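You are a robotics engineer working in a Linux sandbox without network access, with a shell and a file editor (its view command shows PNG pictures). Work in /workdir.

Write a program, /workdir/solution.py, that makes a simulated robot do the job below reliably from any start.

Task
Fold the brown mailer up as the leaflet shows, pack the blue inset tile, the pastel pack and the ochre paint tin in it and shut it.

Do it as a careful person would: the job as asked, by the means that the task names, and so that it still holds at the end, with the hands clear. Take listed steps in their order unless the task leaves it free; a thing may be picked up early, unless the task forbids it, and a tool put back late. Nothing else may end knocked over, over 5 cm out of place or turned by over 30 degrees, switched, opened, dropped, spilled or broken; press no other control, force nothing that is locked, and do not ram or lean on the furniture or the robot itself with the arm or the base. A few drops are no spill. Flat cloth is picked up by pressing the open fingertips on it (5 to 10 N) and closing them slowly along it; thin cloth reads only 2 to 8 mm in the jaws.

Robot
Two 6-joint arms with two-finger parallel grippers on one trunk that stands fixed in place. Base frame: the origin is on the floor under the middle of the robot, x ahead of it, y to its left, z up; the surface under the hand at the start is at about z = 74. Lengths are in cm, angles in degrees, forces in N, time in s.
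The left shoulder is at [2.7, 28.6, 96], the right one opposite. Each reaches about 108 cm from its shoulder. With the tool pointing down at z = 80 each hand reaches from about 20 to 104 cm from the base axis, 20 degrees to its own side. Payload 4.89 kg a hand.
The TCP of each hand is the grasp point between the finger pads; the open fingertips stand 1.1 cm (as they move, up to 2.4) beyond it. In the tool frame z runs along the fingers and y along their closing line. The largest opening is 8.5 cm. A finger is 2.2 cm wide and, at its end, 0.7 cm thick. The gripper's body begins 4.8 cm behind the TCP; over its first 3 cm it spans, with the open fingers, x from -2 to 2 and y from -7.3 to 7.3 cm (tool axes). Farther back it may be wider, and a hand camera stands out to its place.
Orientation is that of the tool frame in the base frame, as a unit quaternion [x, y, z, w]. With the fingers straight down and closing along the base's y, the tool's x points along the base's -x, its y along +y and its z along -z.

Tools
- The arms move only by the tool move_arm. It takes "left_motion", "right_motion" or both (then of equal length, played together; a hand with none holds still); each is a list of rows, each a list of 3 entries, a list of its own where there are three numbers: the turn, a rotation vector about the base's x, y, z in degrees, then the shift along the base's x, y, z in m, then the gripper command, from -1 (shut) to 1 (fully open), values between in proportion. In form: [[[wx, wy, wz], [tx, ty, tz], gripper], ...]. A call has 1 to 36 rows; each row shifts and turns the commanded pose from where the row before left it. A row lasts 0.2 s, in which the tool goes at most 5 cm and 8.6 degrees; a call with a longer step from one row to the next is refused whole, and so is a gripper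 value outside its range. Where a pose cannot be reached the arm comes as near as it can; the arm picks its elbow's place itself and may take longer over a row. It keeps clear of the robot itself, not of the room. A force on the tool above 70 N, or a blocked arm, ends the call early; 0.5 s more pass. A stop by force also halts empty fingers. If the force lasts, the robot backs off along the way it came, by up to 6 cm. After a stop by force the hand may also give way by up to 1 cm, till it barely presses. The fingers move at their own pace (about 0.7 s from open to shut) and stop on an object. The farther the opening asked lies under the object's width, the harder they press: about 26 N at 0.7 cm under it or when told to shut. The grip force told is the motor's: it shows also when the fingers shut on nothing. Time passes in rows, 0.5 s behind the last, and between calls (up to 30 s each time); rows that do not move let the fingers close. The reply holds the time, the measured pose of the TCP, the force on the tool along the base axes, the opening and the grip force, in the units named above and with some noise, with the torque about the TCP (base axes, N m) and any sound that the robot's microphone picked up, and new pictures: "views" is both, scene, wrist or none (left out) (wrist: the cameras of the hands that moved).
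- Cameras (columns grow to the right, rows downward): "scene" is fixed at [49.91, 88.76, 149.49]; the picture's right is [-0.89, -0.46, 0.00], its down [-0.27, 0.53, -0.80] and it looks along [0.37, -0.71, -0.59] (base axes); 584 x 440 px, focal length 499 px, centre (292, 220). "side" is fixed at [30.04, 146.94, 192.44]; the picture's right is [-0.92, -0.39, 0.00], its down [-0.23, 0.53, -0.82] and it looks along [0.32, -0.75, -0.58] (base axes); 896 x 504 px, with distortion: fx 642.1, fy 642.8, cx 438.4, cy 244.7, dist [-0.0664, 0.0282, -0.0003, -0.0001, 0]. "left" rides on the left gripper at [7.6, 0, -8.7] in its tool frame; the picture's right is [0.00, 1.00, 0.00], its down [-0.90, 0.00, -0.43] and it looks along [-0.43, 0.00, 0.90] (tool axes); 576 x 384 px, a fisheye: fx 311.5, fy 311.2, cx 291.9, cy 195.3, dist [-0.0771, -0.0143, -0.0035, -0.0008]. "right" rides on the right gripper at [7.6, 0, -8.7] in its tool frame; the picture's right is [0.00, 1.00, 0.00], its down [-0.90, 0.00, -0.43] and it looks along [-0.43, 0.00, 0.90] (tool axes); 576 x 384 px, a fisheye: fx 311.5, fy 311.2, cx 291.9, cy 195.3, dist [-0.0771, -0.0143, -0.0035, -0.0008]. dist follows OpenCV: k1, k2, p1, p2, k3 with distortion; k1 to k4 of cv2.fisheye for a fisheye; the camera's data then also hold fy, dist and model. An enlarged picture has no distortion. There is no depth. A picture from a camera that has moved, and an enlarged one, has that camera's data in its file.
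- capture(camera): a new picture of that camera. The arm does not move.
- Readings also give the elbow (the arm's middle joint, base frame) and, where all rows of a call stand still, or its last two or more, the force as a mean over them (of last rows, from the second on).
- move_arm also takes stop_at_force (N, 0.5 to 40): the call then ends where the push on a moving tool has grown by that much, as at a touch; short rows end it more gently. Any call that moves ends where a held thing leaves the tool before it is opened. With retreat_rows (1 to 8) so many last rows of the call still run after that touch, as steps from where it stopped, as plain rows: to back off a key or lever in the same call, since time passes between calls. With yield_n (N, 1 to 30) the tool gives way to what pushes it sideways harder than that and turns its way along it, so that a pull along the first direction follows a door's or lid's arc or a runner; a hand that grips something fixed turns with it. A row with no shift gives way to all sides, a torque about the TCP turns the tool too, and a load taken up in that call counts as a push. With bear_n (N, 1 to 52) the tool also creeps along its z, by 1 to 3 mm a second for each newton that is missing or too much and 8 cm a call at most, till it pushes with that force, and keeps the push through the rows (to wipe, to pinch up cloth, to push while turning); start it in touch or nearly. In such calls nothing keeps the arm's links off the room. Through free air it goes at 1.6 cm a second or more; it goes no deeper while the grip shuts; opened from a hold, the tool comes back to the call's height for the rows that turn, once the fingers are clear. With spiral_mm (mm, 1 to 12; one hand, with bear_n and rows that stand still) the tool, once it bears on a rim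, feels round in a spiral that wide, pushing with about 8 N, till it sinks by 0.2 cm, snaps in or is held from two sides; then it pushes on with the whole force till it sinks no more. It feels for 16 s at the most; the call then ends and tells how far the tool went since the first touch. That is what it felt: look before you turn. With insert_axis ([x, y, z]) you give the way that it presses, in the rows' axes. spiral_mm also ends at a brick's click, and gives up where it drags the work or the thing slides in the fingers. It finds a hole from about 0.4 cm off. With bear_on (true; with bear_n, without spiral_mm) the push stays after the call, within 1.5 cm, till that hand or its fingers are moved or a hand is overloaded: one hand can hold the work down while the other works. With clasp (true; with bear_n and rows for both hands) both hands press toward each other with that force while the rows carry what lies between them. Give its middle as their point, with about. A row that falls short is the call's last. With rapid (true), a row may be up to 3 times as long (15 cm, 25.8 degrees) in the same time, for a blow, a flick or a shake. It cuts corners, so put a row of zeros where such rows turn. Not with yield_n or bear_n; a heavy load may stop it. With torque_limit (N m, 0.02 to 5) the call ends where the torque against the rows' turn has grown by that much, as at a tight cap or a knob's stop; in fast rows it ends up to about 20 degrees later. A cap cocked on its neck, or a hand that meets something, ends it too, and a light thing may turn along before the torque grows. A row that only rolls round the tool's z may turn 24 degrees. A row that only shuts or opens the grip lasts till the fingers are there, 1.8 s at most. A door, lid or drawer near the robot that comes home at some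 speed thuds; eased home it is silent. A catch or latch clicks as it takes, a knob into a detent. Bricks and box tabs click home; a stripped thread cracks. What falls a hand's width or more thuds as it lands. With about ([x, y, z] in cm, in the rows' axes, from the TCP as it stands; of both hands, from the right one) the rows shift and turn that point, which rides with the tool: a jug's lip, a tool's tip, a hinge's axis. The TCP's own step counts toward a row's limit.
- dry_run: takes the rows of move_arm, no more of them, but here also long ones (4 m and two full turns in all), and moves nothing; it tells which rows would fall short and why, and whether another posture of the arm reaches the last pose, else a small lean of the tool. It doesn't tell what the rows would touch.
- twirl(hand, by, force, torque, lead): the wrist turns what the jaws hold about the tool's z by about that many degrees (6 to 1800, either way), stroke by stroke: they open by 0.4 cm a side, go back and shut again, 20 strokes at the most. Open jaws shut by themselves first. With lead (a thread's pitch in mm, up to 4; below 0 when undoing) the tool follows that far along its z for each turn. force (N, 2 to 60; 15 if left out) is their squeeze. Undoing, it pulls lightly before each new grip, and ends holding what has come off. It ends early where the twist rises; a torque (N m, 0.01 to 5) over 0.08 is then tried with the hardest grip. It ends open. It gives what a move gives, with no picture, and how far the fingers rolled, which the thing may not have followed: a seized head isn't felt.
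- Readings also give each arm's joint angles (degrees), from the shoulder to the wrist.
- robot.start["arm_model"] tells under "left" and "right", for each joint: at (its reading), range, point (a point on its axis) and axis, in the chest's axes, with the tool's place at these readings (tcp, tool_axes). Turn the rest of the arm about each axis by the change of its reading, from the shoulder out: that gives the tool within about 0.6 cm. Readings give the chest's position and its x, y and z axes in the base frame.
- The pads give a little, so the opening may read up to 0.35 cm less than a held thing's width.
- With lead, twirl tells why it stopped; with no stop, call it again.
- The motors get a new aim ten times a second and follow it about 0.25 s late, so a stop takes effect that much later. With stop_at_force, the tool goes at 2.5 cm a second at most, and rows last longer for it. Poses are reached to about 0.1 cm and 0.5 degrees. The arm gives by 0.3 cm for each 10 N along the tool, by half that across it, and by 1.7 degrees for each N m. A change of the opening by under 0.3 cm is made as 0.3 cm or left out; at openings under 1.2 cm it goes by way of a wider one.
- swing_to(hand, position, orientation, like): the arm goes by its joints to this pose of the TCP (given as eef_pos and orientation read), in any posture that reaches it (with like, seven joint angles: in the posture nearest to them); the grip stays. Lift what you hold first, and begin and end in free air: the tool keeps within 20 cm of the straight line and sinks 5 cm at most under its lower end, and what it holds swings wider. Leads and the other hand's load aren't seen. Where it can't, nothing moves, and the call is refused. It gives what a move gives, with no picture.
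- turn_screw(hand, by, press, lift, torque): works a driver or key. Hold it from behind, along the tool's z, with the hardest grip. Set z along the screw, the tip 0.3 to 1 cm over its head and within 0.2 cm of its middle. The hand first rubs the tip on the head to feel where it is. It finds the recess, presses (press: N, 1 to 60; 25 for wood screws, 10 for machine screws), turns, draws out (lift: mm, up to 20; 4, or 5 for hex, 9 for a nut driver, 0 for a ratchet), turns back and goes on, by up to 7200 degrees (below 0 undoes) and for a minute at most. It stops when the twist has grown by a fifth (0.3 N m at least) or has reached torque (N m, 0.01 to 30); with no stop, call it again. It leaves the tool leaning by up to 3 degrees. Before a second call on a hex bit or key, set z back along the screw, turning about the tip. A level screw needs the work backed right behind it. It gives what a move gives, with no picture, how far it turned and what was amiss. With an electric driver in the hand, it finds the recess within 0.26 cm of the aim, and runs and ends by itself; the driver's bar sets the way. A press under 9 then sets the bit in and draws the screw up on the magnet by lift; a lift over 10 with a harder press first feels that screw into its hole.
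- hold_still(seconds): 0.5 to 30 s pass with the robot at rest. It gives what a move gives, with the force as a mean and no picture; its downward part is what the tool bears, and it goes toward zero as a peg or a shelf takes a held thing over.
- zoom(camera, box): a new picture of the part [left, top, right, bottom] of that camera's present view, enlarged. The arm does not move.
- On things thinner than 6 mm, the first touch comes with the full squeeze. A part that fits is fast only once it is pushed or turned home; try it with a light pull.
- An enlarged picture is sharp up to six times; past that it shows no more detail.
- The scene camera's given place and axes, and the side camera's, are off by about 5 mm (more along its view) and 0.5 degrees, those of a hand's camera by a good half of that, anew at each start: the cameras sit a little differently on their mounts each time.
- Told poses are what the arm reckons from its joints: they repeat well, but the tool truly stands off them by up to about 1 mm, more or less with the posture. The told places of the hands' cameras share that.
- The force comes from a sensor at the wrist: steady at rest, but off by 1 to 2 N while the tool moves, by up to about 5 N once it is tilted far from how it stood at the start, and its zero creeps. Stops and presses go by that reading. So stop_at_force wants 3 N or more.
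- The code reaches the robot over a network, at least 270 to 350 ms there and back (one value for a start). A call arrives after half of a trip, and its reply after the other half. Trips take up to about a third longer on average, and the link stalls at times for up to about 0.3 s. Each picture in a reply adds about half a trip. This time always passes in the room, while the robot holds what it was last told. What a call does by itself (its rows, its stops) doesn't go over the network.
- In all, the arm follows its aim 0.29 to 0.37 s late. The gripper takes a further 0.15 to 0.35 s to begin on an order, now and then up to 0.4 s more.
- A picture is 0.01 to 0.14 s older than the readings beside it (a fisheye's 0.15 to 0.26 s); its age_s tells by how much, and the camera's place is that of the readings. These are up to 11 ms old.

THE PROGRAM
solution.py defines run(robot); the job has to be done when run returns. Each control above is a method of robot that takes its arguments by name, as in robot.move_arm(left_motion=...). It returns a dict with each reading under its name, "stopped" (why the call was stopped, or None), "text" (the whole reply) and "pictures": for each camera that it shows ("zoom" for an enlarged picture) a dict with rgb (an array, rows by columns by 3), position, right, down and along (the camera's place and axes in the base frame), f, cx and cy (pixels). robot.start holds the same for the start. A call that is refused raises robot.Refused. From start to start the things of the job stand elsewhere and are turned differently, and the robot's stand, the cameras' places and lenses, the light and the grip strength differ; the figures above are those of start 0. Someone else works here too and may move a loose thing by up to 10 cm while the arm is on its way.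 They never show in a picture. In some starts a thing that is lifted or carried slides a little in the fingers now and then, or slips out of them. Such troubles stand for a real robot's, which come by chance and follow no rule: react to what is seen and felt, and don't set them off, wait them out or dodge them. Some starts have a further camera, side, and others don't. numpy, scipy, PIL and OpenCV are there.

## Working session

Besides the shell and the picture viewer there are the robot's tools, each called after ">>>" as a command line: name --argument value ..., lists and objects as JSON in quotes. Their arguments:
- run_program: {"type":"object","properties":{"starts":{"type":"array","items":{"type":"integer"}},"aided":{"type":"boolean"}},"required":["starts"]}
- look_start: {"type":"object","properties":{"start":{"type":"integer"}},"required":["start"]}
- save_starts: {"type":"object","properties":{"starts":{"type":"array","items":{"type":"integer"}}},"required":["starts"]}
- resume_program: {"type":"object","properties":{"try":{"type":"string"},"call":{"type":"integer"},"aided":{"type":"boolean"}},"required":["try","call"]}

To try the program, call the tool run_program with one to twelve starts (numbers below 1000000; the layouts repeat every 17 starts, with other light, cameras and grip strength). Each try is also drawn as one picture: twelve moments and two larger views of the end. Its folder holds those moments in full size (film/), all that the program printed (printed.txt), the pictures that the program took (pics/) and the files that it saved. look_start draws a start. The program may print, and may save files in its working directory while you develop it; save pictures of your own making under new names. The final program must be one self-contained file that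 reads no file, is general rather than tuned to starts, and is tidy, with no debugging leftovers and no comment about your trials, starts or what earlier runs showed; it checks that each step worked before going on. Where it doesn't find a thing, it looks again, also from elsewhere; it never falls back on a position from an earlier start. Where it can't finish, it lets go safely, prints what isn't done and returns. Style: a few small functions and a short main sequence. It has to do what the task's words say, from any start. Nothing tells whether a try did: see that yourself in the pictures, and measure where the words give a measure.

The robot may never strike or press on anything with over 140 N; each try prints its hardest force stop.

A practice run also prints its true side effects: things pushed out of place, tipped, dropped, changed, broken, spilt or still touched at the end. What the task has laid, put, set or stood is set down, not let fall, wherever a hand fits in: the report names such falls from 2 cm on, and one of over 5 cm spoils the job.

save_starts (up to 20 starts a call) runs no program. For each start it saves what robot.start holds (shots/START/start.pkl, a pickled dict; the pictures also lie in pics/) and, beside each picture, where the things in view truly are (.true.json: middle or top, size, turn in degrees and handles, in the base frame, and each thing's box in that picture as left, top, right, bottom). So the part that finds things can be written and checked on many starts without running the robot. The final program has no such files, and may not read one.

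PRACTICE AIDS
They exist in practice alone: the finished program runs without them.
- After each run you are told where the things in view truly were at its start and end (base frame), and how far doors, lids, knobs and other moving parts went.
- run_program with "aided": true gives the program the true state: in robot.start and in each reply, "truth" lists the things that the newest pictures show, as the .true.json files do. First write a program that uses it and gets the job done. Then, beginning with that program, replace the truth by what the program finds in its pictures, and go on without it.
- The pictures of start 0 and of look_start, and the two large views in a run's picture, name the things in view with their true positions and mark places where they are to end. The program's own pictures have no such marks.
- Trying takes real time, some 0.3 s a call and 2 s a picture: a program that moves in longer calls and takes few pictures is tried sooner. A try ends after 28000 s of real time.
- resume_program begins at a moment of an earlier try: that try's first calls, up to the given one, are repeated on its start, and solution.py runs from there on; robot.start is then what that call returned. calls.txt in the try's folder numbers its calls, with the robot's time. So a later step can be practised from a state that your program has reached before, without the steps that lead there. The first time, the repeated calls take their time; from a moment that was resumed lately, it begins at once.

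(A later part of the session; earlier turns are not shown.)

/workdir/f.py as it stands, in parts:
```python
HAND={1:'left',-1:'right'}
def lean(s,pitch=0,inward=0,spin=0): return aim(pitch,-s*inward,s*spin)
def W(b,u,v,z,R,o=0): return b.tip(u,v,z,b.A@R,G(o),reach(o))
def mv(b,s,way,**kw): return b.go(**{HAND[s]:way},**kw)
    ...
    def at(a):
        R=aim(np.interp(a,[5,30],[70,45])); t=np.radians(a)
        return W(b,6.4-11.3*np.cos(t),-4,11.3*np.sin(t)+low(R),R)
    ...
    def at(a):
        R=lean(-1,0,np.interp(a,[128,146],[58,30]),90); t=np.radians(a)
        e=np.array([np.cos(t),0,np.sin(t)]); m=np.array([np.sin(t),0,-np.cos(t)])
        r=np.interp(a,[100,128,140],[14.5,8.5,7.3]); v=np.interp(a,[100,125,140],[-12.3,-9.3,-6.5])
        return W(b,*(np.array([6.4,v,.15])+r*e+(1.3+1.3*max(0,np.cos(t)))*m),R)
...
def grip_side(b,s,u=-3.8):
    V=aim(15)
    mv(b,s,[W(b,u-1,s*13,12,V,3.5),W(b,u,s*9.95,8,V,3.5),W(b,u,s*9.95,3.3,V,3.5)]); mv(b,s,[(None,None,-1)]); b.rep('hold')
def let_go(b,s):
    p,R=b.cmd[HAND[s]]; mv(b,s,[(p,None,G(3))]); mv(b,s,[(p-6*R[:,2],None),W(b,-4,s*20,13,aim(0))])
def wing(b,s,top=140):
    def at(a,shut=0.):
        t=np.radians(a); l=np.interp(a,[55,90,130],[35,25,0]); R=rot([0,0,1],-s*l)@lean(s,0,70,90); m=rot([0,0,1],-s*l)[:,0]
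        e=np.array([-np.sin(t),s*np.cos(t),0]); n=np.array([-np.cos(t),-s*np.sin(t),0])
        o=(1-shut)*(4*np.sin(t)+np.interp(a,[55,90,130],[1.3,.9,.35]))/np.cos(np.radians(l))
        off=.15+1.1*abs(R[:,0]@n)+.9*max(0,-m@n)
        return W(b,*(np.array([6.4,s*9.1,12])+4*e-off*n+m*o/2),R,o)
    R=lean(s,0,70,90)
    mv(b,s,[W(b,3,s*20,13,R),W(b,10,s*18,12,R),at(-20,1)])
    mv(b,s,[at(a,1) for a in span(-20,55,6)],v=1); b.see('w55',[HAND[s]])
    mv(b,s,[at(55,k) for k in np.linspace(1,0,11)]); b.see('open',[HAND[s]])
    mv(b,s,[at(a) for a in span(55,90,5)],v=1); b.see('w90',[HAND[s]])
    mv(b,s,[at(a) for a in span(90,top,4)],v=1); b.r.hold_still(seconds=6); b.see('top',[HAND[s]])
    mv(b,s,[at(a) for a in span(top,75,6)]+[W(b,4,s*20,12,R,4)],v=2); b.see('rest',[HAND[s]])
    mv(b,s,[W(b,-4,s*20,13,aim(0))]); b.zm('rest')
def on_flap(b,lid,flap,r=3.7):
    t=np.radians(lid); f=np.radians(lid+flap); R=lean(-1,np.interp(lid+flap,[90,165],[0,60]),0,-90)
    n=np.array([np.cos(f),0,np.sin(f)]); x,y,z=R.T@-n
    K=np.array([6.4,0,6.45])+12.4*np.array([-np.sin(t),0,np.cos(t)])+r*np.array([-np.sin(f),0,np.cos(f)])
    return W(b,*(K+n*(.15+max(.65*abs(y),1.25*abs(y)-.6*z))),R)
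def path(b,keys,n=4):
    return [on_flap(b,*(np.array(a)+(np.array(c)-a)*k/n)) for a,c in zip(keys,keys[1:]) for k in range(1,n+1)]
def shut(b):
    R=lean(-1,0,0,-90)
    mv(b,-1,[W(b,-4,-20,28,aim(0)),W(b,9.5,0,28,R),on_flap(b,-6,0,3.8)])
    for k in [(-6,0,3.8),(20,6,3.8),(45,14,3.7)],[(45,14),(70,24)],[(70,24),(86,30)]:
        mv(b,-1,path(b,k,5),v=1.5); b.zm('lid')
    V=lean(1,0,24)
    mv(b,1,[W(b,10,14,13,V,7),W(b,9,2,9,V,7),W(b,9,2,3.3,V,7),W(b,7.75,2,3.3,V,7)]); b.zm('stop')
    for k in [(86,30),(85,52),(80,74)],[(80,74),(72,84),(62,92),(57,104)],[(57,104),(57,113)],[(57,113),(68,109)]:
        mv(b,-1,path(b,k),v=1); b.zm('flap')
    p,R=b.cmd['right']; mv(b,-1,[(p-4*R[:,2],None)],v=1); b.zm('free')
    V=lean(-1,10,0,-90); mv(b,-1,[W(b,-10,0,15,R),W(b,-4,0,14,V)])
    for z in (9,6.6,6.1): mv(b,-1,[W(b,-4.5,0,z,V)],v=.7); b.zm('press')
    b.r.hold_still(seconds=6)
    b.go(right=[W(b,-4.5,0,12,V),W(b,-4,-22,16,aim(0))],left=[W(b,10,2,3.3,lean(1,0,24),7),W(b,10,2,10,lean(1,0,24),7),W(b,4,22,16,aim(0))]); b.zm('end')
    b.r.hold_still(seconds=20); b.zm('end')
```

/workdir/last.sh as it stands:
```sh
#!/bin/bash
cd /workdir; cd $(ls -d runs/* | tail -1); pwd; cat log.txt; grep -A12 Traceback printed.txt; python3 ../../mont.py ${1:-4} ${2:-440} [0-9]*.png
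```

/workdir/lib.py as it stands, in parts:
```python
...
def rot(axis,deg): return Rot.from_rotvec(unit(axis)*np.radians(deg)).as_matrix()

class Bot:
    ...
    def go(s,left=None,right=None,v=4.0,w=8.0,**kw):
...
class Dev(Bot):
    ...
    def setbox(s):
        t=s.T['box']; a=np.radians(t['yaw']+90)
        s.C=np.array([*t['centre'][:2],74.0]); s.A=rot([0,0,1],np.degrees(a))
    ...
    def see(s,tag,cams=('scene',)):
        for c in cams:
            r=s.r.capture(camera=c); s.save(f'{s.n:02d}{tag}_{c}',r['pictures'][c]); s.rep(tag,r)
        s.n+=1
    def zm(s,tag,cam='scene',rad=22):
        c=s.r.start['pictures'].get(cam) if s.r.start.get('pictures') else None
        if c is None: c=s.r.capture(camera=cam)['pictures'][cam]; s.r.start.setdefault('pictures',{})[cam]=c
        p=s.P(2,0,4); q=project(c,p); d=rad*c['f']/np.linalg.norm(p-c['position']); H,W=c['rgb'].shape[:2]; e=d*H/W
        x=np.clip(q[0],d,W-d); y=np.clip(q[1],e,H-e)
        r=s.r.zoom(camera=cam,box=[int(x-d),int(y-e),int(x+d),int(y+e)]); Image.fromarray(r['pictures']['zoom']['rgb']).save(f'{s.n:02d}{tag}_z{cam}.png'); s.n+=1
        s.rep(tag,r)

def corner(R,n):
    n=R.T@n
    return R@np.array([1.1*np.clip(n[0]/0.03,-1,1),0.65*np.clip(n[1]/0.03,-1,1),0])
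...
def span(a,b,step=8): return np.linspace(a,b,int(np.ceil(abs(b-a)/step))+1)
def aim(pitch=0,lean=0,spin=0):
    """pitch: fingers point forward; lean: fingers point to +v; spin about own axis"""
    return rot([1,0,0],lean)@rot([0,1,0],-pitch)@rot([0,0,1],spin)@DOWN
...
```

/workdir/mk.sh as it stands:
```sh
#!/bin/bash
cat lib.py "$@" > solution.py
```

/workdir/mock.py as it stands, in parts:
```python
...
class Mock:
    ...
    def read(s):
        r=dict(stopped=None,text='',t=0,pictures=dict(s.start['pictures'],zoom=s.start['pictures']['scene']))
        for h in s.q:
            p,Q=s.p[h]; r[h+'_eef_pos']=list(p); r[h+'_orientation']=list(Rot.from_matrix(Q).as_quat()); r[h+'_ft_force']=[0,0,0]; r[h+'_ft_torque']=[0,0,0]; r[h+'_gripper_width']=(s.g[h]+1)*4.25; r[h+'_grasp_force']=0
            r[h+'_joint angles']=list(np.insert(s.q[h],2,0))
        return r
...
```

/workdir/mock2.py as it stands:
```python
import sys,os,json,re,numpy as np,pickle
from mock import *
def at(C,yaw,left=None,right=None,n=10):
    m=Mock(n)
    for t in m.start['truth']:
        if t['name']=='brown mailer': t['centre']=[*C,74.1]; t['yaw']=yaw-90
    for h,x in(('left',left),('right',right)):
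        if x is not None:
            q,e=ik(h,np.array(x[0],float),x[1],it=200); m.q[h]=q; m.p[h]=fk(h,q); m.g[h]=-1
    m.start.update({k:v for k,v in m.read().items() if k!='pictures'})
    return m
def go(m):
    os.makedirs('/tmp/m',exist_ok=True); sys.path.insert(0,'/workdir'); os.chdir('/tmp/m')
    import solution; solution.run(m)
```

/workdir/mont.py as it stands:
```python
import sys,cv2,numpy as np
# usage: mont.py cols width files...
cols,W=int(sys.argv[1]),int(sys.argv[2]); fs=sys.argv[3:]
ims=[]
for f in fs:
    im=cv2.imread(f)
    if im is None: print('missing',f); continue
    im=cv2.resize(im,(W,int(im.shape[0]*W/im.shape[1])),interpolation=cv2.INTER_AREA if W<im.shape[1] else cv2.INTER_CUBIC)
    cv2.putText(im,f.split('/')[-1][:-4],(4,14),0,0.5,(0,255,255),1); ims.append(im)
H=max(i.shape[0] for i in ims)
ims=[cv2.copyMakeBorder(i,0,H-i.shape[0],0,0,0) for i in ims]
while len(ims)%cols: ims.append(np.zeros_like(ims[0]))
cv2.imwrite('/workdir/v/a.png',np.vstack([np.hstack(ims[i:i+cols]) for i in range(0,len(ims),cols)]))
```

>>> resume_program --try "runs/030_start10" --call 201 --aided true

```text
start 10: the program ran to its end; ended at 504 s after 35 calls; force stops 0; side effects: order box on the floor; picture: runs/031_start10/film.png
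truly, at the start (base frame, cm): brown mailer middle [69.8, -6.6, 74.1], turned -85.0 degrees; blue inset tile middle [67.7, 30.1, 74.8], turned -88.0 degrees; brown mailer inside top [70.2, -6.6, 74.3], turned -85.0 degrees; pastel pack middle [71.6, -40.9, 74.8], turned -16.0 degrees; ochre paint tin middle [91.8, -38.0, 74.8], turned -88.0 degrees; brown mailer left inner wall middle [67.9, 13.7, 74.1], turned to 0.0 degrees (shut 90.0, open 0.0); brown mailer left front ear middle [59.2, 5.3, 74.1], turned to -0.0 degrees (shut 90.0, open 0.0); brown mailer left wall top middle [68.2, 10.3, 74.1], turned to 0.0 degrees (shut 90.0, open 0.0); brown mailer left outer wall middle [68.5, 6.8, 74.1], turned to 0.0 degrees (shut 90.0, open 0.0); brown mailer right inner wall middle [71.6, -27.0, 74.1], turned to 0.0 degrees (shut 90.0, open 0.0); brown mailer left back ear middle [78.0, 7.0, 74.1], turned to 0.0 degrees (shut 90.0, open 0.0); brown mailer right wall top middle [71.3, -23.6, 74.1], turned to 0.0 degrees (shut 90.0, open 0.0); brown mailer right front ear middle [61.5, -20.3, 74.1], turned to -0.0 degrees (shut 90.0, open 0.0); brown mailer front wall middle [60.3, -7.5, 74.1], turned to 0.0 degrees (shut 90.0, open 0.0); brown mailer right outer wall middle [71.0, -20.1, 74.1], turned to 0.0 degrees (shut 90.0, open 0.0); brown mailer right back ear middle [80.3, -18.6, 74.1], turned to 0.0 degrees (shut 90.0, open 0.0)
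truly, at the end (base frame, cm): brown mailer middle [71.9, 15.9, 6.5], turned -25.0 degrees; blue inset tile middle [67.7, 30.1, 74.8], turned -88.0 degrees; pastel pack middle [71.6, -40.9, 74.8], turned -16.0 degrees; ochre paint tin middle [91.8, -38.0, 74.8], turned -88.0 degrees; leaflet middle [113.1, 30.0, 87.3], turned -73.0 degrees
truly, parts that move: brown mailer left inner wall turns from 90 (shut) to 0 (open) degrees: 0 at the start, 0 to 92.5 on the way, 92.5 at the end; brown mailer left front ear turns from 90 (shut) to 0 (open) degrees: -0 at the start, -0 to 89.9 on the way, 89.6 at the end; brown mailer left wall top turns from 90 (shut) to 0 (open) degrees: 0 at the start, 0 to 88.9 on the way, 86.9 at the end; brown mailer left outer wall turns from 90 (shut) to 0 (open) degrees: 0 at the start, 0 to 90.4 on the way, 89.6 at the end; brown mailer right inner wall turns from 90 (shut) to 0 (open) degrees: 0 at the start, 0 to 90.4 on the way, 90.1 at the end; brown mailer left back ear turns from 90 (shut) to 0 (open) degrees: 0 at the start, 0 to 89.9 on the way, 89.6 at the end; brown mailer right wall top turns from 90 (shut) to 0 (open) degrees: 0 at the start, 0 to 90.3 on the way, 89.3 at the end; brown mailer right front ear turns from 90 (shut) to 0 (open) degrees: -0 at the start, -0 to -0 on the way, -0 at the end
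```

```bash
cd /workdir && ./last.sh 5 340
```

```text
/workdir/runs/031_start10
x B=90 F=90 eBR=90 eFL=90 iR=90 oL=90 oR=90 tL=87 tR=90 wL=82 wR=82 box[6.6, -0.6, 0.1] 2 t0 | l[1.8 19.3 13.2] F[0.0 -0.3 0.0] r[3.2 -10.7 3.3] F[0.4 -0.6 0.0] w0.97
      ! heard: thud
lid  box[4.0, 18.5, -67.7] 63 t74 | l[-4.1 20.1 13.2] F[0.2 0.1 0.2] r[-5.2 -0.0 17.6] F[-0.0 -0.6 0.6]
lid  box[5.0, 20.3, -67.5] 63 t90 | l[-4.1 20.1 13.2] F[-0.0 -0.2 0.1] r[-8.9 -0.1 10.6] F[0.1 -0.8 0.2]
lid  box[5.0, 20.3, -67.5] 63 t90 | l[-4.1 20.1 13.2] F[0.2 0.2 0.1] r[-9.3 -0.0 5.9] F[0.8 -0.8 0.5]
stop  box[5.0, 20.3, -67.5] 63 t90 | l[7.8 2.0 3.2] F[0.6 -0.4 0.1] w7.05 r[-9.3 -0.1 5.9] F[0.7 -1.1 0.4]
flap  box[5.0, 20.3, -67.5] 63 t90 | l[7.8 2.0 3.2] F[0.4 -0.2 0.2] w7.05 r[-7.6 -0.1 5.4] F[0.9 -1.8 0.3]
flap  box[5.0, 20.3, -67.5] 63 t90 | l[7.8 2.0 3.3] F[0.4 -0.4 -0.2] w7.05 r[-5.4 -0.1 9.8] F[0.4 -2.1 0.0]
flap  box[5.0, 20.3, -67.5] 63 t90 | l[7.8 2.0 3.2] F[0.9 -0.2 -0.1] w7.05 r[-4.9 -0.1 9.6] F[1.0 -2.5 0.6]
flap  box[5.0, 20.3, -67.5] 63 t90 | l[7.8 2.0 3.2] F[0.6 -0.4 0.3] w7.05 r[-5.7 -0.1 7.4] F[1.1 -1.8 0.8]
free  box[5.0, 20.3, -67.5] 63 t90 | l[7.8 2.0 3.2] F[0.7 -0.0 0.0] w7.05 r[-9.1 -0.1 9.4] F[1.6 -2.2 0.4]
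press  box[5.0, 20.3, -67.5] 63 t90 | l[7.8 2.0 3.2] F[0.7 -0.1 0.1] w7.05 r[-4.4 -0.0 9.0] F[0.2 -0.1 0.5]
press  box[5.0, 20.3, -67.5] 63 t90 | l[7.8 2.0 3.2] F[0.7 -0.6 0.2] w7.05 r[-4.4 -0.1 6.5] F[-0.0 -0.1 -0.1]
press  box[5.0, 20.3, -67.5] 63 t90 | l[7.8 2.0 3.2] F[0.8 -0.3 0.4] w7.05 r[-4.4 -0.0 6.1] F[0.3 -0.6 0.0]
end  box[5.0, 20.3, -67.5] 63 t90 | l[4.0 22.0 15.9] F[0.4 -0.8 0.0] r[-4.0 -22.0 16.0] F[0.4 -0.4 -0.3]
end  box[5.0, 20.3, -67.5] 63 t90 | l[4.0 22.0 15.9] F[0.4 -0.8 0.0] r[-4.0 -22.0 16.0] F[0.4 -0.4 -0.3]
```

View /workdir/v/a.png

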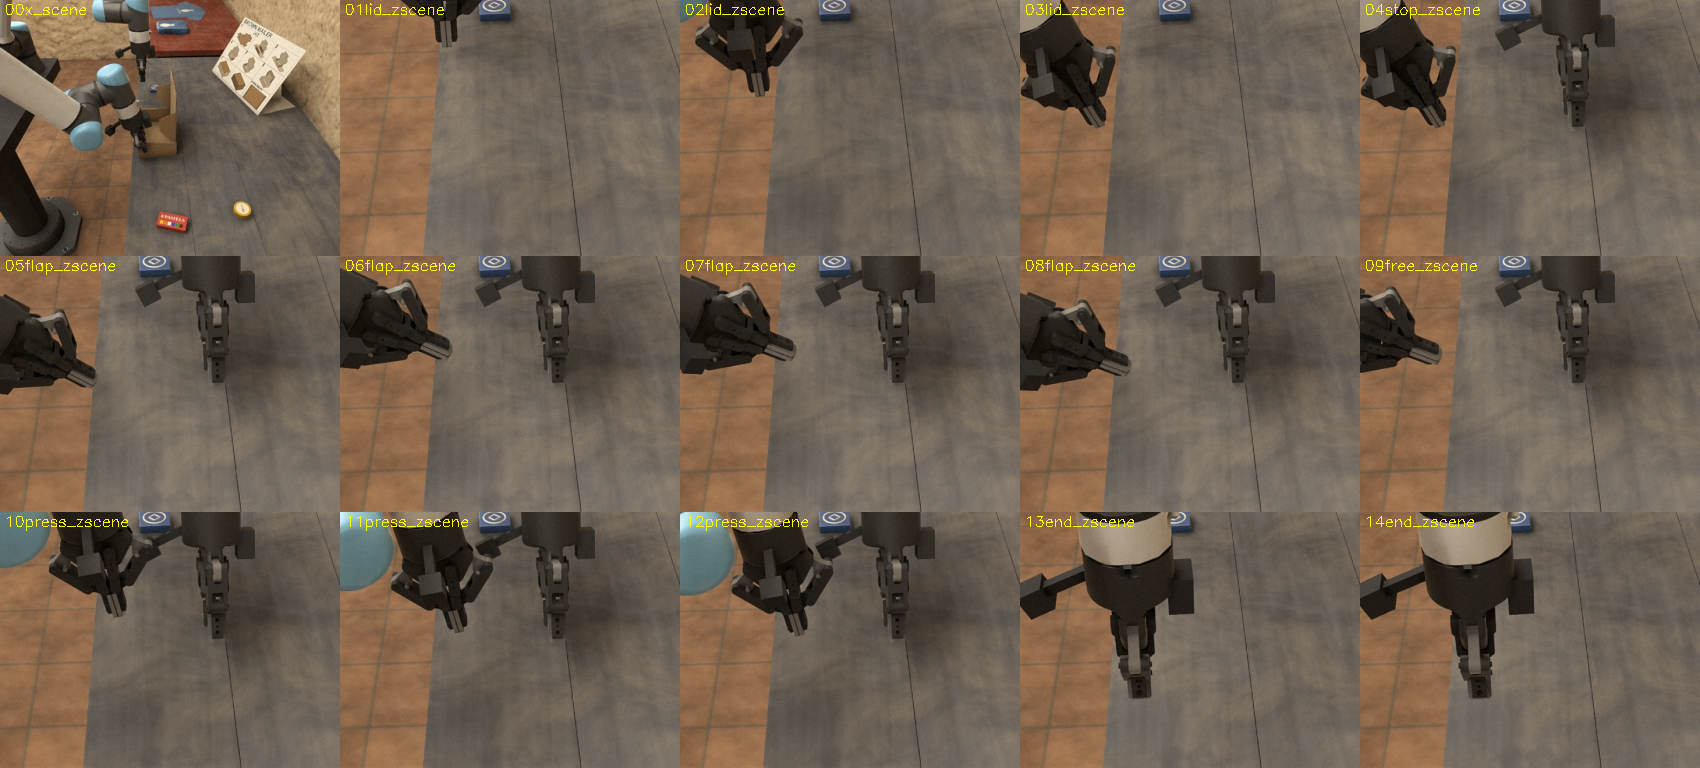

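```bash
cd /workdir && ls runs/031_start10/film/; sed -n 200,212p runs/031_start10/calls.txt; python3 mont.py 4 380 $(ls runs/031_start10/film/*.png | head -8)
```

```text
00_327s.png
01_347s.png
02_365s.png
03_365s.png
04_388s.png
05_411s.png
06_421s.png
07_436s.png
08_460s.png
09_460s.png
10_503s.png
11_504s.png
200 420.3 s move_arm
201 420.5 s zoom
202 421.0 s capture
203 423.3 s move_arm
204 425.9 s move_arm
205 430.5 s move_arm
206 435.5 s move_arm
207 435.8 s capture
208 436.2 s zoom
209 439.6 s move_arm
210 439.8 s zoom
211 442.2 s move_arm
212 442.4 s zoom
```

View /workdir/v/a.png

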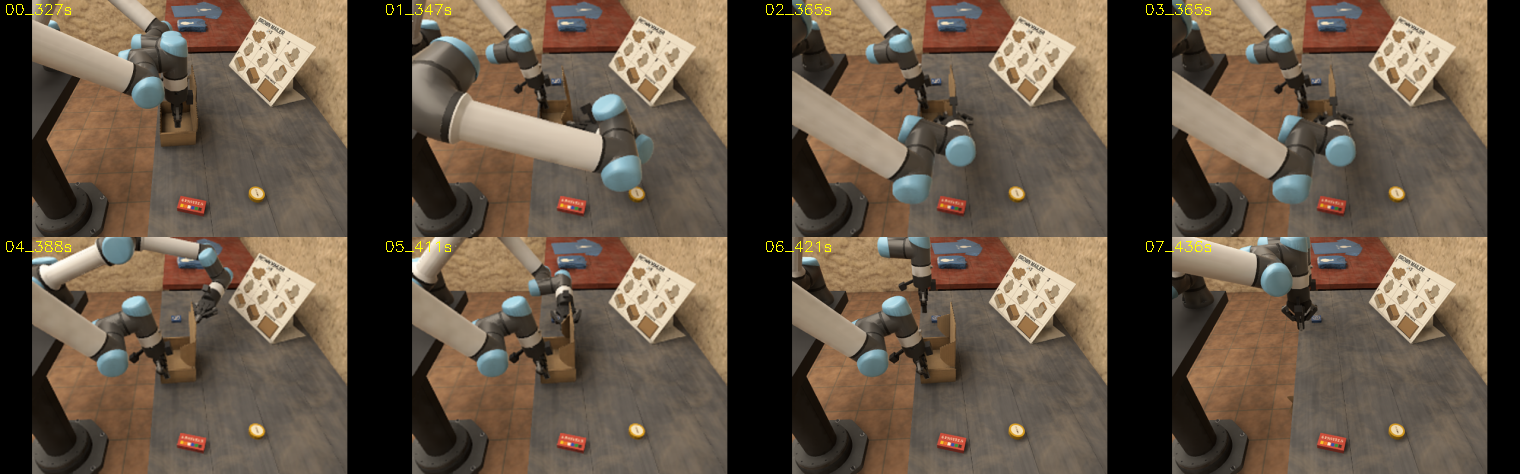

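```bash
cd /workdir
python3 - <<'E'
s=open('f.py').read()
i=s.index('def shut'); s=s[:i]
s=s.replace("K=np.array([6.4,0,6.45])+12.4","K=np.array([6.4,4.5,6.45])+12.4")
s+='''def pin_side(b,s,depth):
    R=lean(s,0,78,90)
    return W(b,*(np.array([0,s*10.0,6.6-depth])+1.1*R[:,0]),R)
def shut(b):
    R=lean(-1,0,0,-90); v=4.5
    mv(b,1,[W(b,0,18,11,lean(1,0,78,90)),pin_side(b,1,-2),pin_side(b,1,-.4)]); mv(b,1,[pin_side(b,1,1.0)],v=.4); b.zm('pin')
    let_go(b,-1)
    mv(b,-1,[W(b,-4,-20,28,aim(0)),W(b,9.5,v,28,R),on_flap(b,-6,0,3.8)])
    for k in [(-6,0,3.8),(20,6,3.8),(45,14,3.7)],[(45,14),(70,24)],[(70,24),(86,30)]:
        mv(b,-1,path(b,k,5),v=1.5); b.zm('lid')
    for k in [(86,30),(85,52),(80,74)],[(80,74),(72,84),(62,92),(57,104)],[(57,104),(57,113)],[(57,113),(68,109)]:
        mv(b,-1,path(b,k),v=1); b.zm('flap')
    p,R=b.cmd['right']; mv(b,-1,[(p-4*R[:,2],None)],v=1); b.zm('free')
    V=lean(-1,10,0,-90); mv(b,-1,[W(b,-10,0,15,R),W(b,-4,0,14,V)])
    for z in (9,6.6,6.1): mv(b,-1,[W(b,-4.5,0,z,V)],v=.7); b.zm('press')
    b.r.hold_still(seconds=6)
    b.go(right=[W(b,-4.5,0,12,V),W(b,-4,-22,16,aim(0))],left=[pin_side(b,1,-3),W(b,4,22,16,aim(0))]); b.zm('end')
    b.r.hold_still(seconds=20); b.zm('end')
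'''
open('f.py','w').write(s)
E
cat > t.py <<'E'
def run(robot):
    b=Dev(robot); b.see('x',['scene']); b.setbox(); shut(b)
E
./mk.sh f.py t.py; python3 -c "
from mock2 import *; go(at((67.6,-4.4),1,([63.3,15.5,89.5],aim(0)),([63.3,-14.5,79.6],aim(15))))"; python3 -c "
from lib import *
print(aim(0,-78,90).round(2))"
```

```text
call 1 line [324, 310, 170, 41] {'left wristsing': (12.1, 17)}
call 2 line [324, 310, 170, 41] {'left wristsing': (12.1, 0)}
call 18 line [324, 321, 41] {'left wristsing': (12.1, 0)}
[[-0.   -1.    0.  ]
 [-0.21  0.   -0.98]
 [ 0.98 -0.   -0.21]]
```

```bash
cd /workdir && sed -i 's/    R=lean(s,0,78,90)$/    R=rot([0,0,1],s*15)@lean(s,0,78,90)/; s/W(b,0,18,11,lean(1,0,78,90))/W(b,-2,18,11,lean(1,15,70,90))/; s/\[0,s\*10.0,6.6-depth\]/[0,s*10.1,6.6-depth]/' f.py && ./mk.sh f.py t.py; python3 -c "
from mock2 import *; go(at((67.6,-4.4),1,([63.3,15.5,89.5],aim(0)),([63.3,-14.5,79.6],aim(15))))"
```

```text
call 18 line [324, 321, 41] {'left jump': (-24.0, 1)}
```

>>> resume_program --try "runs/030_start10" --call 201 --aided true

```text
start 10: the program ran to its end; ended at 509 s after 36 calls; force stops 0; side effects: none; picture: runs/032_start10/film.png
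truly, at the start (base frame, cm): brown mailer middle [69.8, -6.6, 74.1], turned -85.0 degrees; blue inset tile middle [67.7, 30.1, 74.8], turned -88.0 degrees; brown mailer inside top [70.2, -6.6, 74.3], turned -85.0 degrees; pastel pack middle [71.6, -40.9, 74.8], turned -16.0 degrees; ochre paint tin middle [91.8, -38.0, 74.8], turned -88.0 degrees; brown mailer left inner wall middle [67.9, 13.7, 74.1], turned to 0.0 degrees (shut 90.0, open 0.0); brown mailer left front ear middle [59.2, 5.3, 74.1], turned to -0.0 degrees (shut 90.0, open 0.0); brown mailer left wall top middle [68.2, 10.3, 74.1], turned to 0.0 degrees (shut 90.0, open 0.0); brown mailer left outer wall middle [68.5, 6.8, 74.1], turned to 0.0 degrees (shut 90.0, open 0.0); brown mailer right inner wall middle [71.6, -27.0, 74.1], turned to 0.0 degrees (shut 90.0, open 0.0); brown mailer left back ear middle [78.0, 7.0, 74.1], turned to 0.0 degrees (shut 90.0, open 0.0); brown mailer right wall top middle [71.3, -23.6, 74.1], turned to 0.0 degrees (shut 90.0, open 0.0); brown mailer right front ear middle [61.5, -20.3, 74.1], turned to -0.0 degrees (shut 90.0, open 0.0); brown mailer front wall middle [60.3, -7.5, 74.1], turned to 0.0 degrees (shut 90.0, open 0.0); brown mailer right outer wall middle [71.0, -20.1, 74.1], turned to 0.0 degrees (shut 90.0, open 0.0); brown mailer right back ear middle [80.3, -18.6, 74.1], turned to 0.0 degrees (shut 90.0, open 0.0)
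truly, at the end (base frame, cm): brown mailer middle [67.6, -4.4, 74.1], turned -90.0 degrees; blue inset tile middle [67.7, 30.1, 74.8], turned -88.0 degrees; brown mailer inside top [68.0, -4.4, 74.3], turned -90.0 degrees; pastel pack middle [71.6, -40.9, 74.8], turned -16.0 degrees; ochre paint tin middle [91.8, -38.0, 74.8], turned -88.0 degrees; brown mailer left lid wing middle [71.1, 5.2, 86.6], turned to 80.0 degrees (shut 90.0, open 0.0); brown mailer right lid wing middle [71.1, -13.9, 86.6], turned to 81.6 degrees (shut 90.0, open 0.0); brown mailer left wall top middle [67.6, 5.6, 80.4], turned to 92.0 degrees (shut 90.0, open 0.0); brown mailer right wall top middle [67.6, -14.4, 80.5], turned to 89.1 degrees (shut 90.0, open 0.0); brown mailer left outer wall middle [67.6, 5.9, 77.3], turned to 89.6 degrees (shut 90.0, open 0.0); brown mailer right outer wall middle [67.7, -14.8, 77.3], turned to 89.6 degrees (shut 90.0, open 0.0); brown mailer left inner wall middle [67.6, 5.2, 77.3], turned to 87.4 degrees (shut 90.0, open 0.0); brown mailer right inner wall middle [67.6, -14.0, 77.4], turned to 90.2 degrees (shut 90.0, open 0.0); brown mailer tuck flap middle [71.2, -4.4, 95.1], turned to 30.7 degrees (shut 90.0, open 0.0); brown mailer lid middle [73.4, -4.4, 86.7], turned to 4.4 degrees (shut 90.0, open 0.0); brown mailer back wall middle [74.0, -4.4, 77.3], turned to 90.7 degrees (shut 90.0, open 0.0)
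truly, parts that move: brown mailer left inner wall turns from 90 (shut) to 0 (open) degrees: 0 at the start, 0 to 92.5 on the way, 87.4 at the end; brown mailer left front ear turns from 90 (shut) to 0 (open) degrees: -0 at the start, -0 to 89.6 on the way, 89.6 at the end; brown mailer left wall top turns from 90 (shut) to 0 (open) degrees: 0 at the start, 0 to 92 on the way, 92 at the end; brown mailer left outer wall turns from 90 (shut) to 0 (open) degrees: 0 at the start, 0 to 89.6 on the way, 89.6 at the end; brown mailer right inner wall turns from 90 (shut) to 0 (open) degrees: 0 at the start, 0 to 90.3 on the way, 90.2 at the end; brown mailer left back ear turns from 90 (shut) to 0 (open) degrees: 0 at the start, 0 to 89.6 on the way, 89.6 at the end; brown mailer right wall top turns from 90 (shut) to 0 (open) degrees: 0 at the start, 0 to 90.2 on the way, 89.1 at the end; brown mailer right front ear turns from 90 (shut) to 0 (open) degrees: -0 at the start, -0 to 89.6 on the way, 89.6 at the end
```

```bash
cd /workdir && ./last.sh 5 340
```

```text
/workdir/runs/032_start10
x B=90 F=90 eFR=90 iR=90 oL=90 oR=90 tL=87 tR=90 wL=82 wR=82 box[6.6, -0.6, 0.1] 2 t0 | l[1.8 19.3 13.2] F[0.0 -0.3 0.0] r[3.2 -10.7 3.3] F[0.4 -0.6 0.0] w0.97
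pin eBL=90 iL=92  | l[-0.0 9.9 7.7] F[2.4 -3.0 28.1] r[-3.8 -9.9 3.3] F[1.7 0.0 0.8] w0.97
lid LID=4 TF=31 eFL=90 iL=88 tL=92 box[-0.2, 0.0, 0.3] -1 t1 | l[-0.1 10.0 7.7] F[0.2 -1.6 27.8] r[-5.3 4.6 17.5] F[-0.3 0.0 0.4]
lid  box[-0.2, 0.0, 0.3] -1 t1 | l[-0.1 10.0 7.7] F[0.4 -1.5 27.7] r[-8.9 4.5 10.6] F[0.1 -0.4 0.3]
lid  box[-0.2, 0.0, 0.3] -1 t1 | l[-0.1 10.0 7.7] F[0.3 -1.3 27.2] r[-9.4 4.5 5.8] F[0.6 -0.6 0.3]
flap  box[-0.2, 0.0, 0.3] -1 t1 | l[-0.1 10.0 7.7] F[0.2 -1.4 27.8] r[-7.6 4.5 5.4] F[0.4 -2.1 0.0]
flap  box[-0.2, 0.0, 0.3] -1 t1 | l[-0.1 10.0 7.7] F[-0.1 -1.6 27.6] r[-5.5 4.5 9.7] F[0.4 -1.5 0.3]
flap  box[-0.2, 0.0, 0.3] -1 t1 | l[-0.1 10.0 7.7] F[-0.0 -1.4 27.9] r[-5.0 4.6 9.6] F[0.9 -2.1 0.8]
flap  box[-0.2, 0.0, 0.3] -1 t1 | l[-0.1 10.0 7.7] F[-0.2 -1.5 27.5] r[-5.7 4.5 7.4] F[0.9 -2.1 0.6]
free  box[-0.2, 0.0, 0.3] -1 t1 | l[-0.1 10.0 7.7] F[-0.1 -1.3 27.7] r[-9.2 4.5 9.4] F[1.2 -2.3 0.3]
press  box[-0.2, 0.0, 0.3] -1 t1 | l[-0.1 10.0 7.7] F[-0.1 -1.3 27.9] r[-4.5 0.1 9.0] F[0.1 -0.7 -0.1]
press  box[-0.2, 0.0, 0.3] -1 t1 | l[-0.1 10.0 7.7] F[-0.0 -1.3 27.8] r[-4.5 0.0 6.6] F[0.3 -0.1 0.7]
press  box[-0.2, 0.1, 0.2] -1 t1 | l[-0.1 10.0 7.7] F[-0.3 -1.5 27.6] r[-4.5 0.0 6.1] F[0.3 -0.0 0.2]
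end wL=80 box[0.0, 0.2, 0.1] -2 t0 | l[3.9 22.1 16.0] F[-0.2 -0.6 -0.2] r[-4.0 -21.9 16.1] F[-0.0 -0.1 0.1]
end  box[0.0, 0.2, 0.1] -2 t0 | l[3.9 22.1 16.0] F[-0.2 -0.6 -0.2] r[-4.0 -21.9 16.1] F[-0.0 -0.1 0.1]
```

View /workdir/v/a.png

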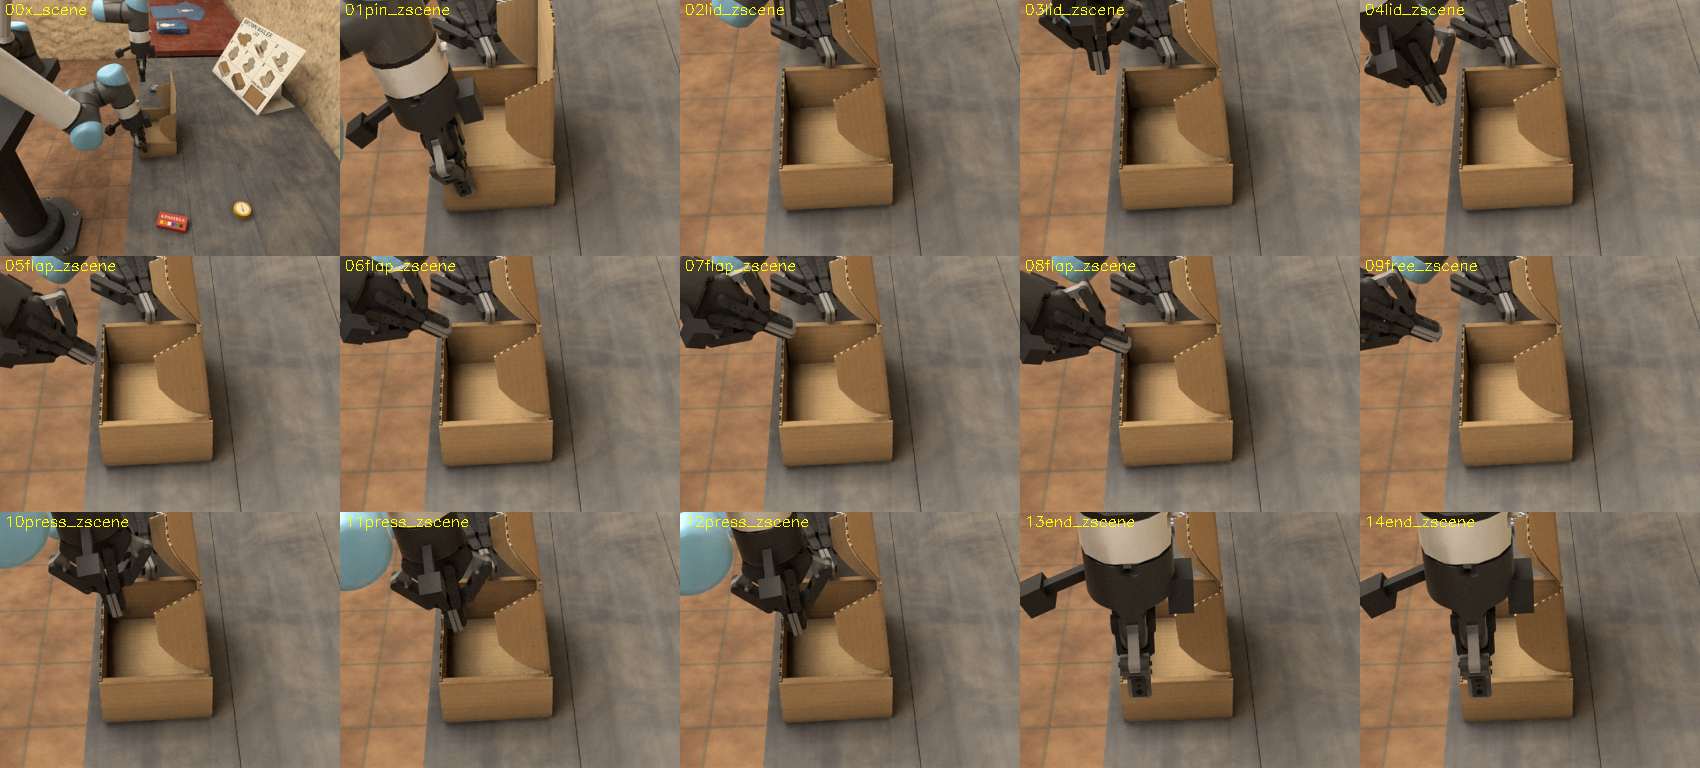

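```bash
cd /workdir && sed -n 202,210p runs/032_start10/calls.txt | tr '\n' ';'; cat >> f.py <<'E'
def on_lid(b,a,r=11.5,v=2):
    t=np.radians(a); R=aim(np.interp(a,[0,30],[-15,0])); n=np.array([np.cos(t),0,np.sin(t)])
    return W(b,*(np.array([6.4,v,6.45])+r*np.array([-np.sin(t),0,np.cos(t)])+.15*n-corner(R,-n)),R)
E
cat > t.py <<'E'
def run(robot):
    b=Dev(robot); b.see('x',['scene']); b.setbox()
    mv(b,1,[pin_side(b,1,1.0)],v=.4); mv(b,1,[(b.cmd['left'][0]-[0,.2,0],None)]); b.zm('pin')
    mv(b,-1,[W(b,-4,-20,28,aim(0)),W(b,11,2,27,aim(0)),on_lid(b,-8)])
    for a in (8,16,24,32,42,55,70,85):
        mv(b,-1,[on_lid(b,a)],v=1); b.zm('lid%d'%a,rad=15)
        if np.linalg.norm(b.last['right_ft_force'])>15: break
    b.r.hold_still(seconds=3)
    mv(b,-1,[on_lid(b,x) for x in span(a,a/3)],v=2); b.zm('rest')
E
./mk.sh f.py t.py; python3 -c "
from mock2 import *; go(at((67.6,-4.4),1,([67.3,8,82],rot([0,0,1],15)@aim(0,-78,90)),([63.3,-24.5,89.6],aim(0))))"
```

```text
202 421.0 s capture;203 426.2 s move_arm;204 427.9 s move_arm;205 428.2 s capture;206 428.6 s zoom;207 430.9 s move_arm;208 434.5 s move_arm;209 439.1 s move_arm;210 444.1 s move_arm;
```

>>> resume_program --try "runs/032_start10" --call 208 --aided true

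```text
start 10: the program ran to its end; ended at 457 s after 17 calls; force stops 0; side effects: order box left roll is still touched; picture: runs/033_start10/film.png
truly, at the start (base frame, cm): brown mailer middle [69.8, -6.6, 74.1], turned -85.0 degrees; blue inset tile middle [67.7, 30.1, 74.8], turned -88.0 degrees; brown mailer inside top [70.2, -6.6, 74.3], turned -85.0 degrees; pastel pack middle [71.6, -40.9, 74.8], turned -16.0 degrees; ochre paint tin middle [91.8, -38.0, 74.8], turned -88.0 degrees; brown mailer left inner wall middle [67.9, 13.7, 74.1], turned to 0.0 degrees (shut 90.0, open 0.0); brown mailer left front ear middle [59.2, 5.3, 74.1], turned to -0.0 degrees (shut 90.0, open 0.0); brown mailer left wall top middle [68.2, 10.3, 74.1], turned to 0.0 degrees (shut 90.0, open 0.0); brown mailer left outer wall middle [68.5, 6.8, 74.1], turned to 0.0 degrees (shut 90.0, open 0.0); brown mailer right inner wall middle [71.6, -27.0, 74.1], turned to 0.0 degrees (shut 90.0, open 0.0); brown mailer left back ear middle [78.0, 7.0, 74.1], turned to 0.0 degrees (shut 90.0, open 0.0); brown mailer right wall top middle [71.3, -23.6, 74.1], turned to 0.0 degrees (shut 90.0, open 0.0); brown mailer right front ear middle [61.5, -20.3, 74.1], turned to -0.0 degrees (shut 90.0, open 0.0); brown mailer front wall middle [60.3, -7.5, 74.1], turned to 0.0 degrees (shut 90.0, open 0.0); brown mailer right outer wall middle [71.0, -20.1, 74.1], turned to 0.0 degrees (shut 90.0, open 0.0); brown mailer right back ear middle [80.3, -18.6, 74.1], turned to 0.0 degrees (shut 90.0, open 0.0)
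truly, at the end (base frame, cm): brown mailer middle [66.3, -4.8, 74.3], turned -94.0 degrees; blue inset tile middle [67.7, 30.1, 74.8], turned -88.0 degrees; brown mailer inside top [66.7, -4.8, 74.5], turned -94.0 degrees; pastel pack middle [71.6, -40.9, 74.8], turned -16.0 degrees; ochre paint tin middle [91.8, -38.0, 74.8], turned -88.0 degrees; brown mailer left wall top middle [66.9, 5.3, 80.4], turned to 95.0 degrees (shut 90.0, open 0.0); brown mailer tuck flap middle [69.7, -4.6, 95.7], turned to -0.0 degrees (shut 90.0, open 0.0); brown mailer left outer wall middle [66.9, 5.6, 77.3], turned to 89.6 degrees (shut 90.0, open 0.0); brown mailer left inner wall middle [66.9, 4.9, 77.3], turned to 85.3 degrees (shut 90.0, open 0.0); brown mailer left front ear middle [63.4, 5.5, 77.2], turned to 89.6 degrees (shut 90.0, open 0.0); brown mailer left lid wing middle [69.7, 4.8, 86.3], turned to 80.3 degrees (shut 90.0, open 0.0); brown mailer lid middle [71.4, -4.9, 86.8], turned to 9.5 degrees (shut 90.0, open 0.0); brown mailer front wall middle [59.9, -4.4, 77.5], turned to 89.9 degrees (shut 90.0, open 0.0); brown mailer back wall middle [72.6, -5.2, 77.5], turned to 91.1 degrees (shut 90.0, open 0.0); brown mailer right lid wing middle [68.5, -14.3, 86.7], turned to 81.6 degrees (shut 90.0, open 0.0); brown mailer right wall top middle [65.6, -14.7, 80.9], turned to 89.1 degrees (shut 90.0, open 0.0)
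truly, parts that move: brown mailer left inner wall turns from 90 (shut) to 0 (open) degrees: 0 at the start, 0 to 92.5 on the way, 85.3 at the end; brown mailer left front ear turns from 90 (shut) to 0 (open) degrees: -0 at the start, -0 to 89.9 on the way, 89.6 at the end; brown mailer left wall top turns from 90 (shut) to 0 (open) degrees: 0 at the start, 0 to 95 on the way, 95 at the end; brown mailer left outer wall turns from 90 (shut) to 0 (open) degrees: 0 at the start, 0 to 90.3 on the way, 89.6 at the end; brown mailer right inner wall turns from 90 (shut) to 0 (open) degrees: 0 at the start, 0 to 90.3 on the way, 90.2 at the end; brown mailer left back ear turns from 90 (shut) to 0 (open) degrees: 0 at the start, 0 to 89.8 on the way, 89.8 at the end; brown mailer right wall top turns from 90 (shut) to 0 (open) degrees: 0 at the start, 0 to 90.2 on the way, 89.1 at the end; brown mailer right front ear turns from 90 (shut) to 0 (open) degrees: -0 at the start, -0 to 89.6 on the way, 89.6 at the end
```

```bash
cd /workdir && ./last.sh 4 400
```

```text
/workdir/runs/033_start10
x B=90 F=90 eFR=90 iL=92 oL=90 oR=90 tL=87 tR=89 wL=82 wR=82 box[6.5, -0.6, 0.3] 2 t1 | l[6.2 9.4 7.7] F[1.8 -1.1 28.1] r[3.3 -20.7 13.0] F[0.1 -0.2 -0.2]
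pin eBL=90 iL=86 tL=95  | l[0.1 9.8 7.6] F[5.8 1.4 54.3] r[-3.9 -20.0 13.0] F[0.2 -0.0 -0.1]
lid8 LID=6 eFL=90  | l[0.1 9.8 7.7] F[5.1 0.9 53.9] r[6.0 2.0 17.7] F[0.9 -0.5 0.8]
lid16 LID=14  | l[0.1 9.8 7.7] F[5.4 0.7 55.1] r[4.5 2.1 17.6] F[2.1 0.1 0.4]
lid24 LID=21  | l[0.1 9.8 7.7] F[4.8 0.5 55.5] r[3.2 2.0 17.1] F[7.0 2.1 1.3]
lid32 wL=80 box[-1.1, -0.2, 0.2] -5 t0 | l[-0.2 9.6 7.6] F[-0.4 -2.1 52.9] r[2.1 1.7 17.1] F[16.0 -6.7 12.9]
rest LID=10 box[-1.2, -0.2, 0.3] -6 t1 | l[-0.2 9.7 7.6] F[-4.5 -0.3 54.0] r[5.5 2.0 17.6] F[-0.5 -0.2 0.3]
```

View /workdir/v/a.png

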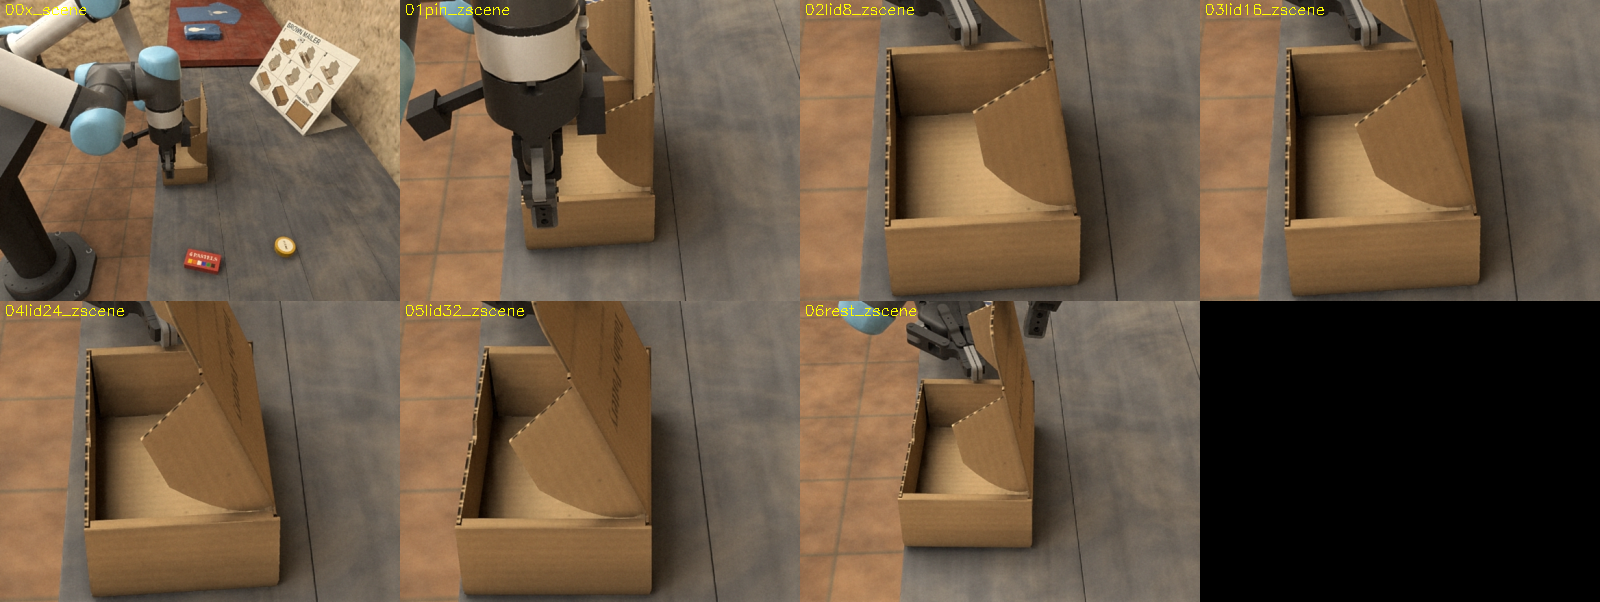

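```bash
cd /workdir
python3 - <<'E'
s=open('f.py').read()
i=s.index('def shut'); j=s.index('def on_lid')
s=s[:i]+s[j:]+'''def shut(b):
    R=lean(-1,0,0,-90); v=4.5
    mv(b,1,[W(b,-2,18,11,lean(1,15,70,90)),pin_side(b,1,-2),pin_side(b,1,-.4)]); mv(b,1,[pin_side(b,1,.8)],v=.4); mv(b,1,[(b.cmd['left'][0]-[0,.15,0],None)])
    let_go(b,-1); b.zm('pin')
    mv(b,-1,[W(b,-4,-20,28,aim(0)),W(b,11,2,27,aim(0)),on_lid(b,-8)])
    for a in (14,28,42,55,70,85):
        mv(b,-1,[on_lid(b,x) for x in span(a-14,a,5)[1:]],v=1); b.zm('lid%d'%a,rad=15)
        if np.linalg.norm(b.last['right_ft_force'])>10: mv(b,-1,[on_lid(b,-5)]); return
    mv(b,-1,[on_lid(b,x) for x in span(85,30)]+[W(b,-4,v,22,R)],v=2); b.zm('rest')
    for k in [(35,0),(55,8),(70,18),(87,30)],[(87,30),(85,52),(80,74)],[(80,74),(72,84),(62,92),(57,104)],[(57,104),(57,113)],[(57,113),(68,109)]:
        mv(b,-1,path(b,k),v=1); b.zm('flap')
    p,R=b.cmd['right']; mv(b,-1,[(p-4*R[:,2],None)],v=1); b.zm('free')
    V=lean(-1,10,0,-90); mv(b,-1,[W(b,-10,0,15,R),W(b,-4,0,14,V)])
    for z in (9,6.6,6.1): mv(b,-1,[W(b,-4.5,0,z,V)],v=.7); b.zm('press')
    b.r.hold_still(seconds=6)
    b.go(right=[W(b,-4.5,0,12,V),W(b,-4,-22,16,aim(0))],left=[pin_side(b,1,-3),W(b,-2,18,11,lean(1,15,70,90)),W(b,4,22,16,aim(0))]); b.zm('end')
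    b.r.hold_still(seconds=20); b.zm('end')
'''
s=s.replace("def wing(b,s,top=140)","def wing(b,s,top=155)")
for t in ("w55","open","w90"):
    i=s.index('def wing'); s=s[:i]+s[i:].replace("; b.see('%s',[HAND[s]])"%t,"")
s=s.replace("W(b,-4,s*20,13,aim(0))]); b.zm('rest')","W(b,-4,s*20,13,aim(0))])")
open('f.py','w').write(s)
E
cat > t.py <<'E'
def run(robot):
    b=Dev(robot); b.see('x',['scene']); b.setbox(); mv(b,-1,[W(b,-4,-20,13,aim(0))]); let_go(b,1); grip_side(b,1); wing(b,-1); grip_side(b,-1); let_go(b,1); wing(b,1); shut(b)
E
./mk.sh f.py t.py; python3 -c "
from mock2 import *; go(at((67.6,-4.4),1,([67.3,5.5,79.5],aim(0)),([67.8,-14,85.5],aim(0))))"
```

```text
(no output)
```

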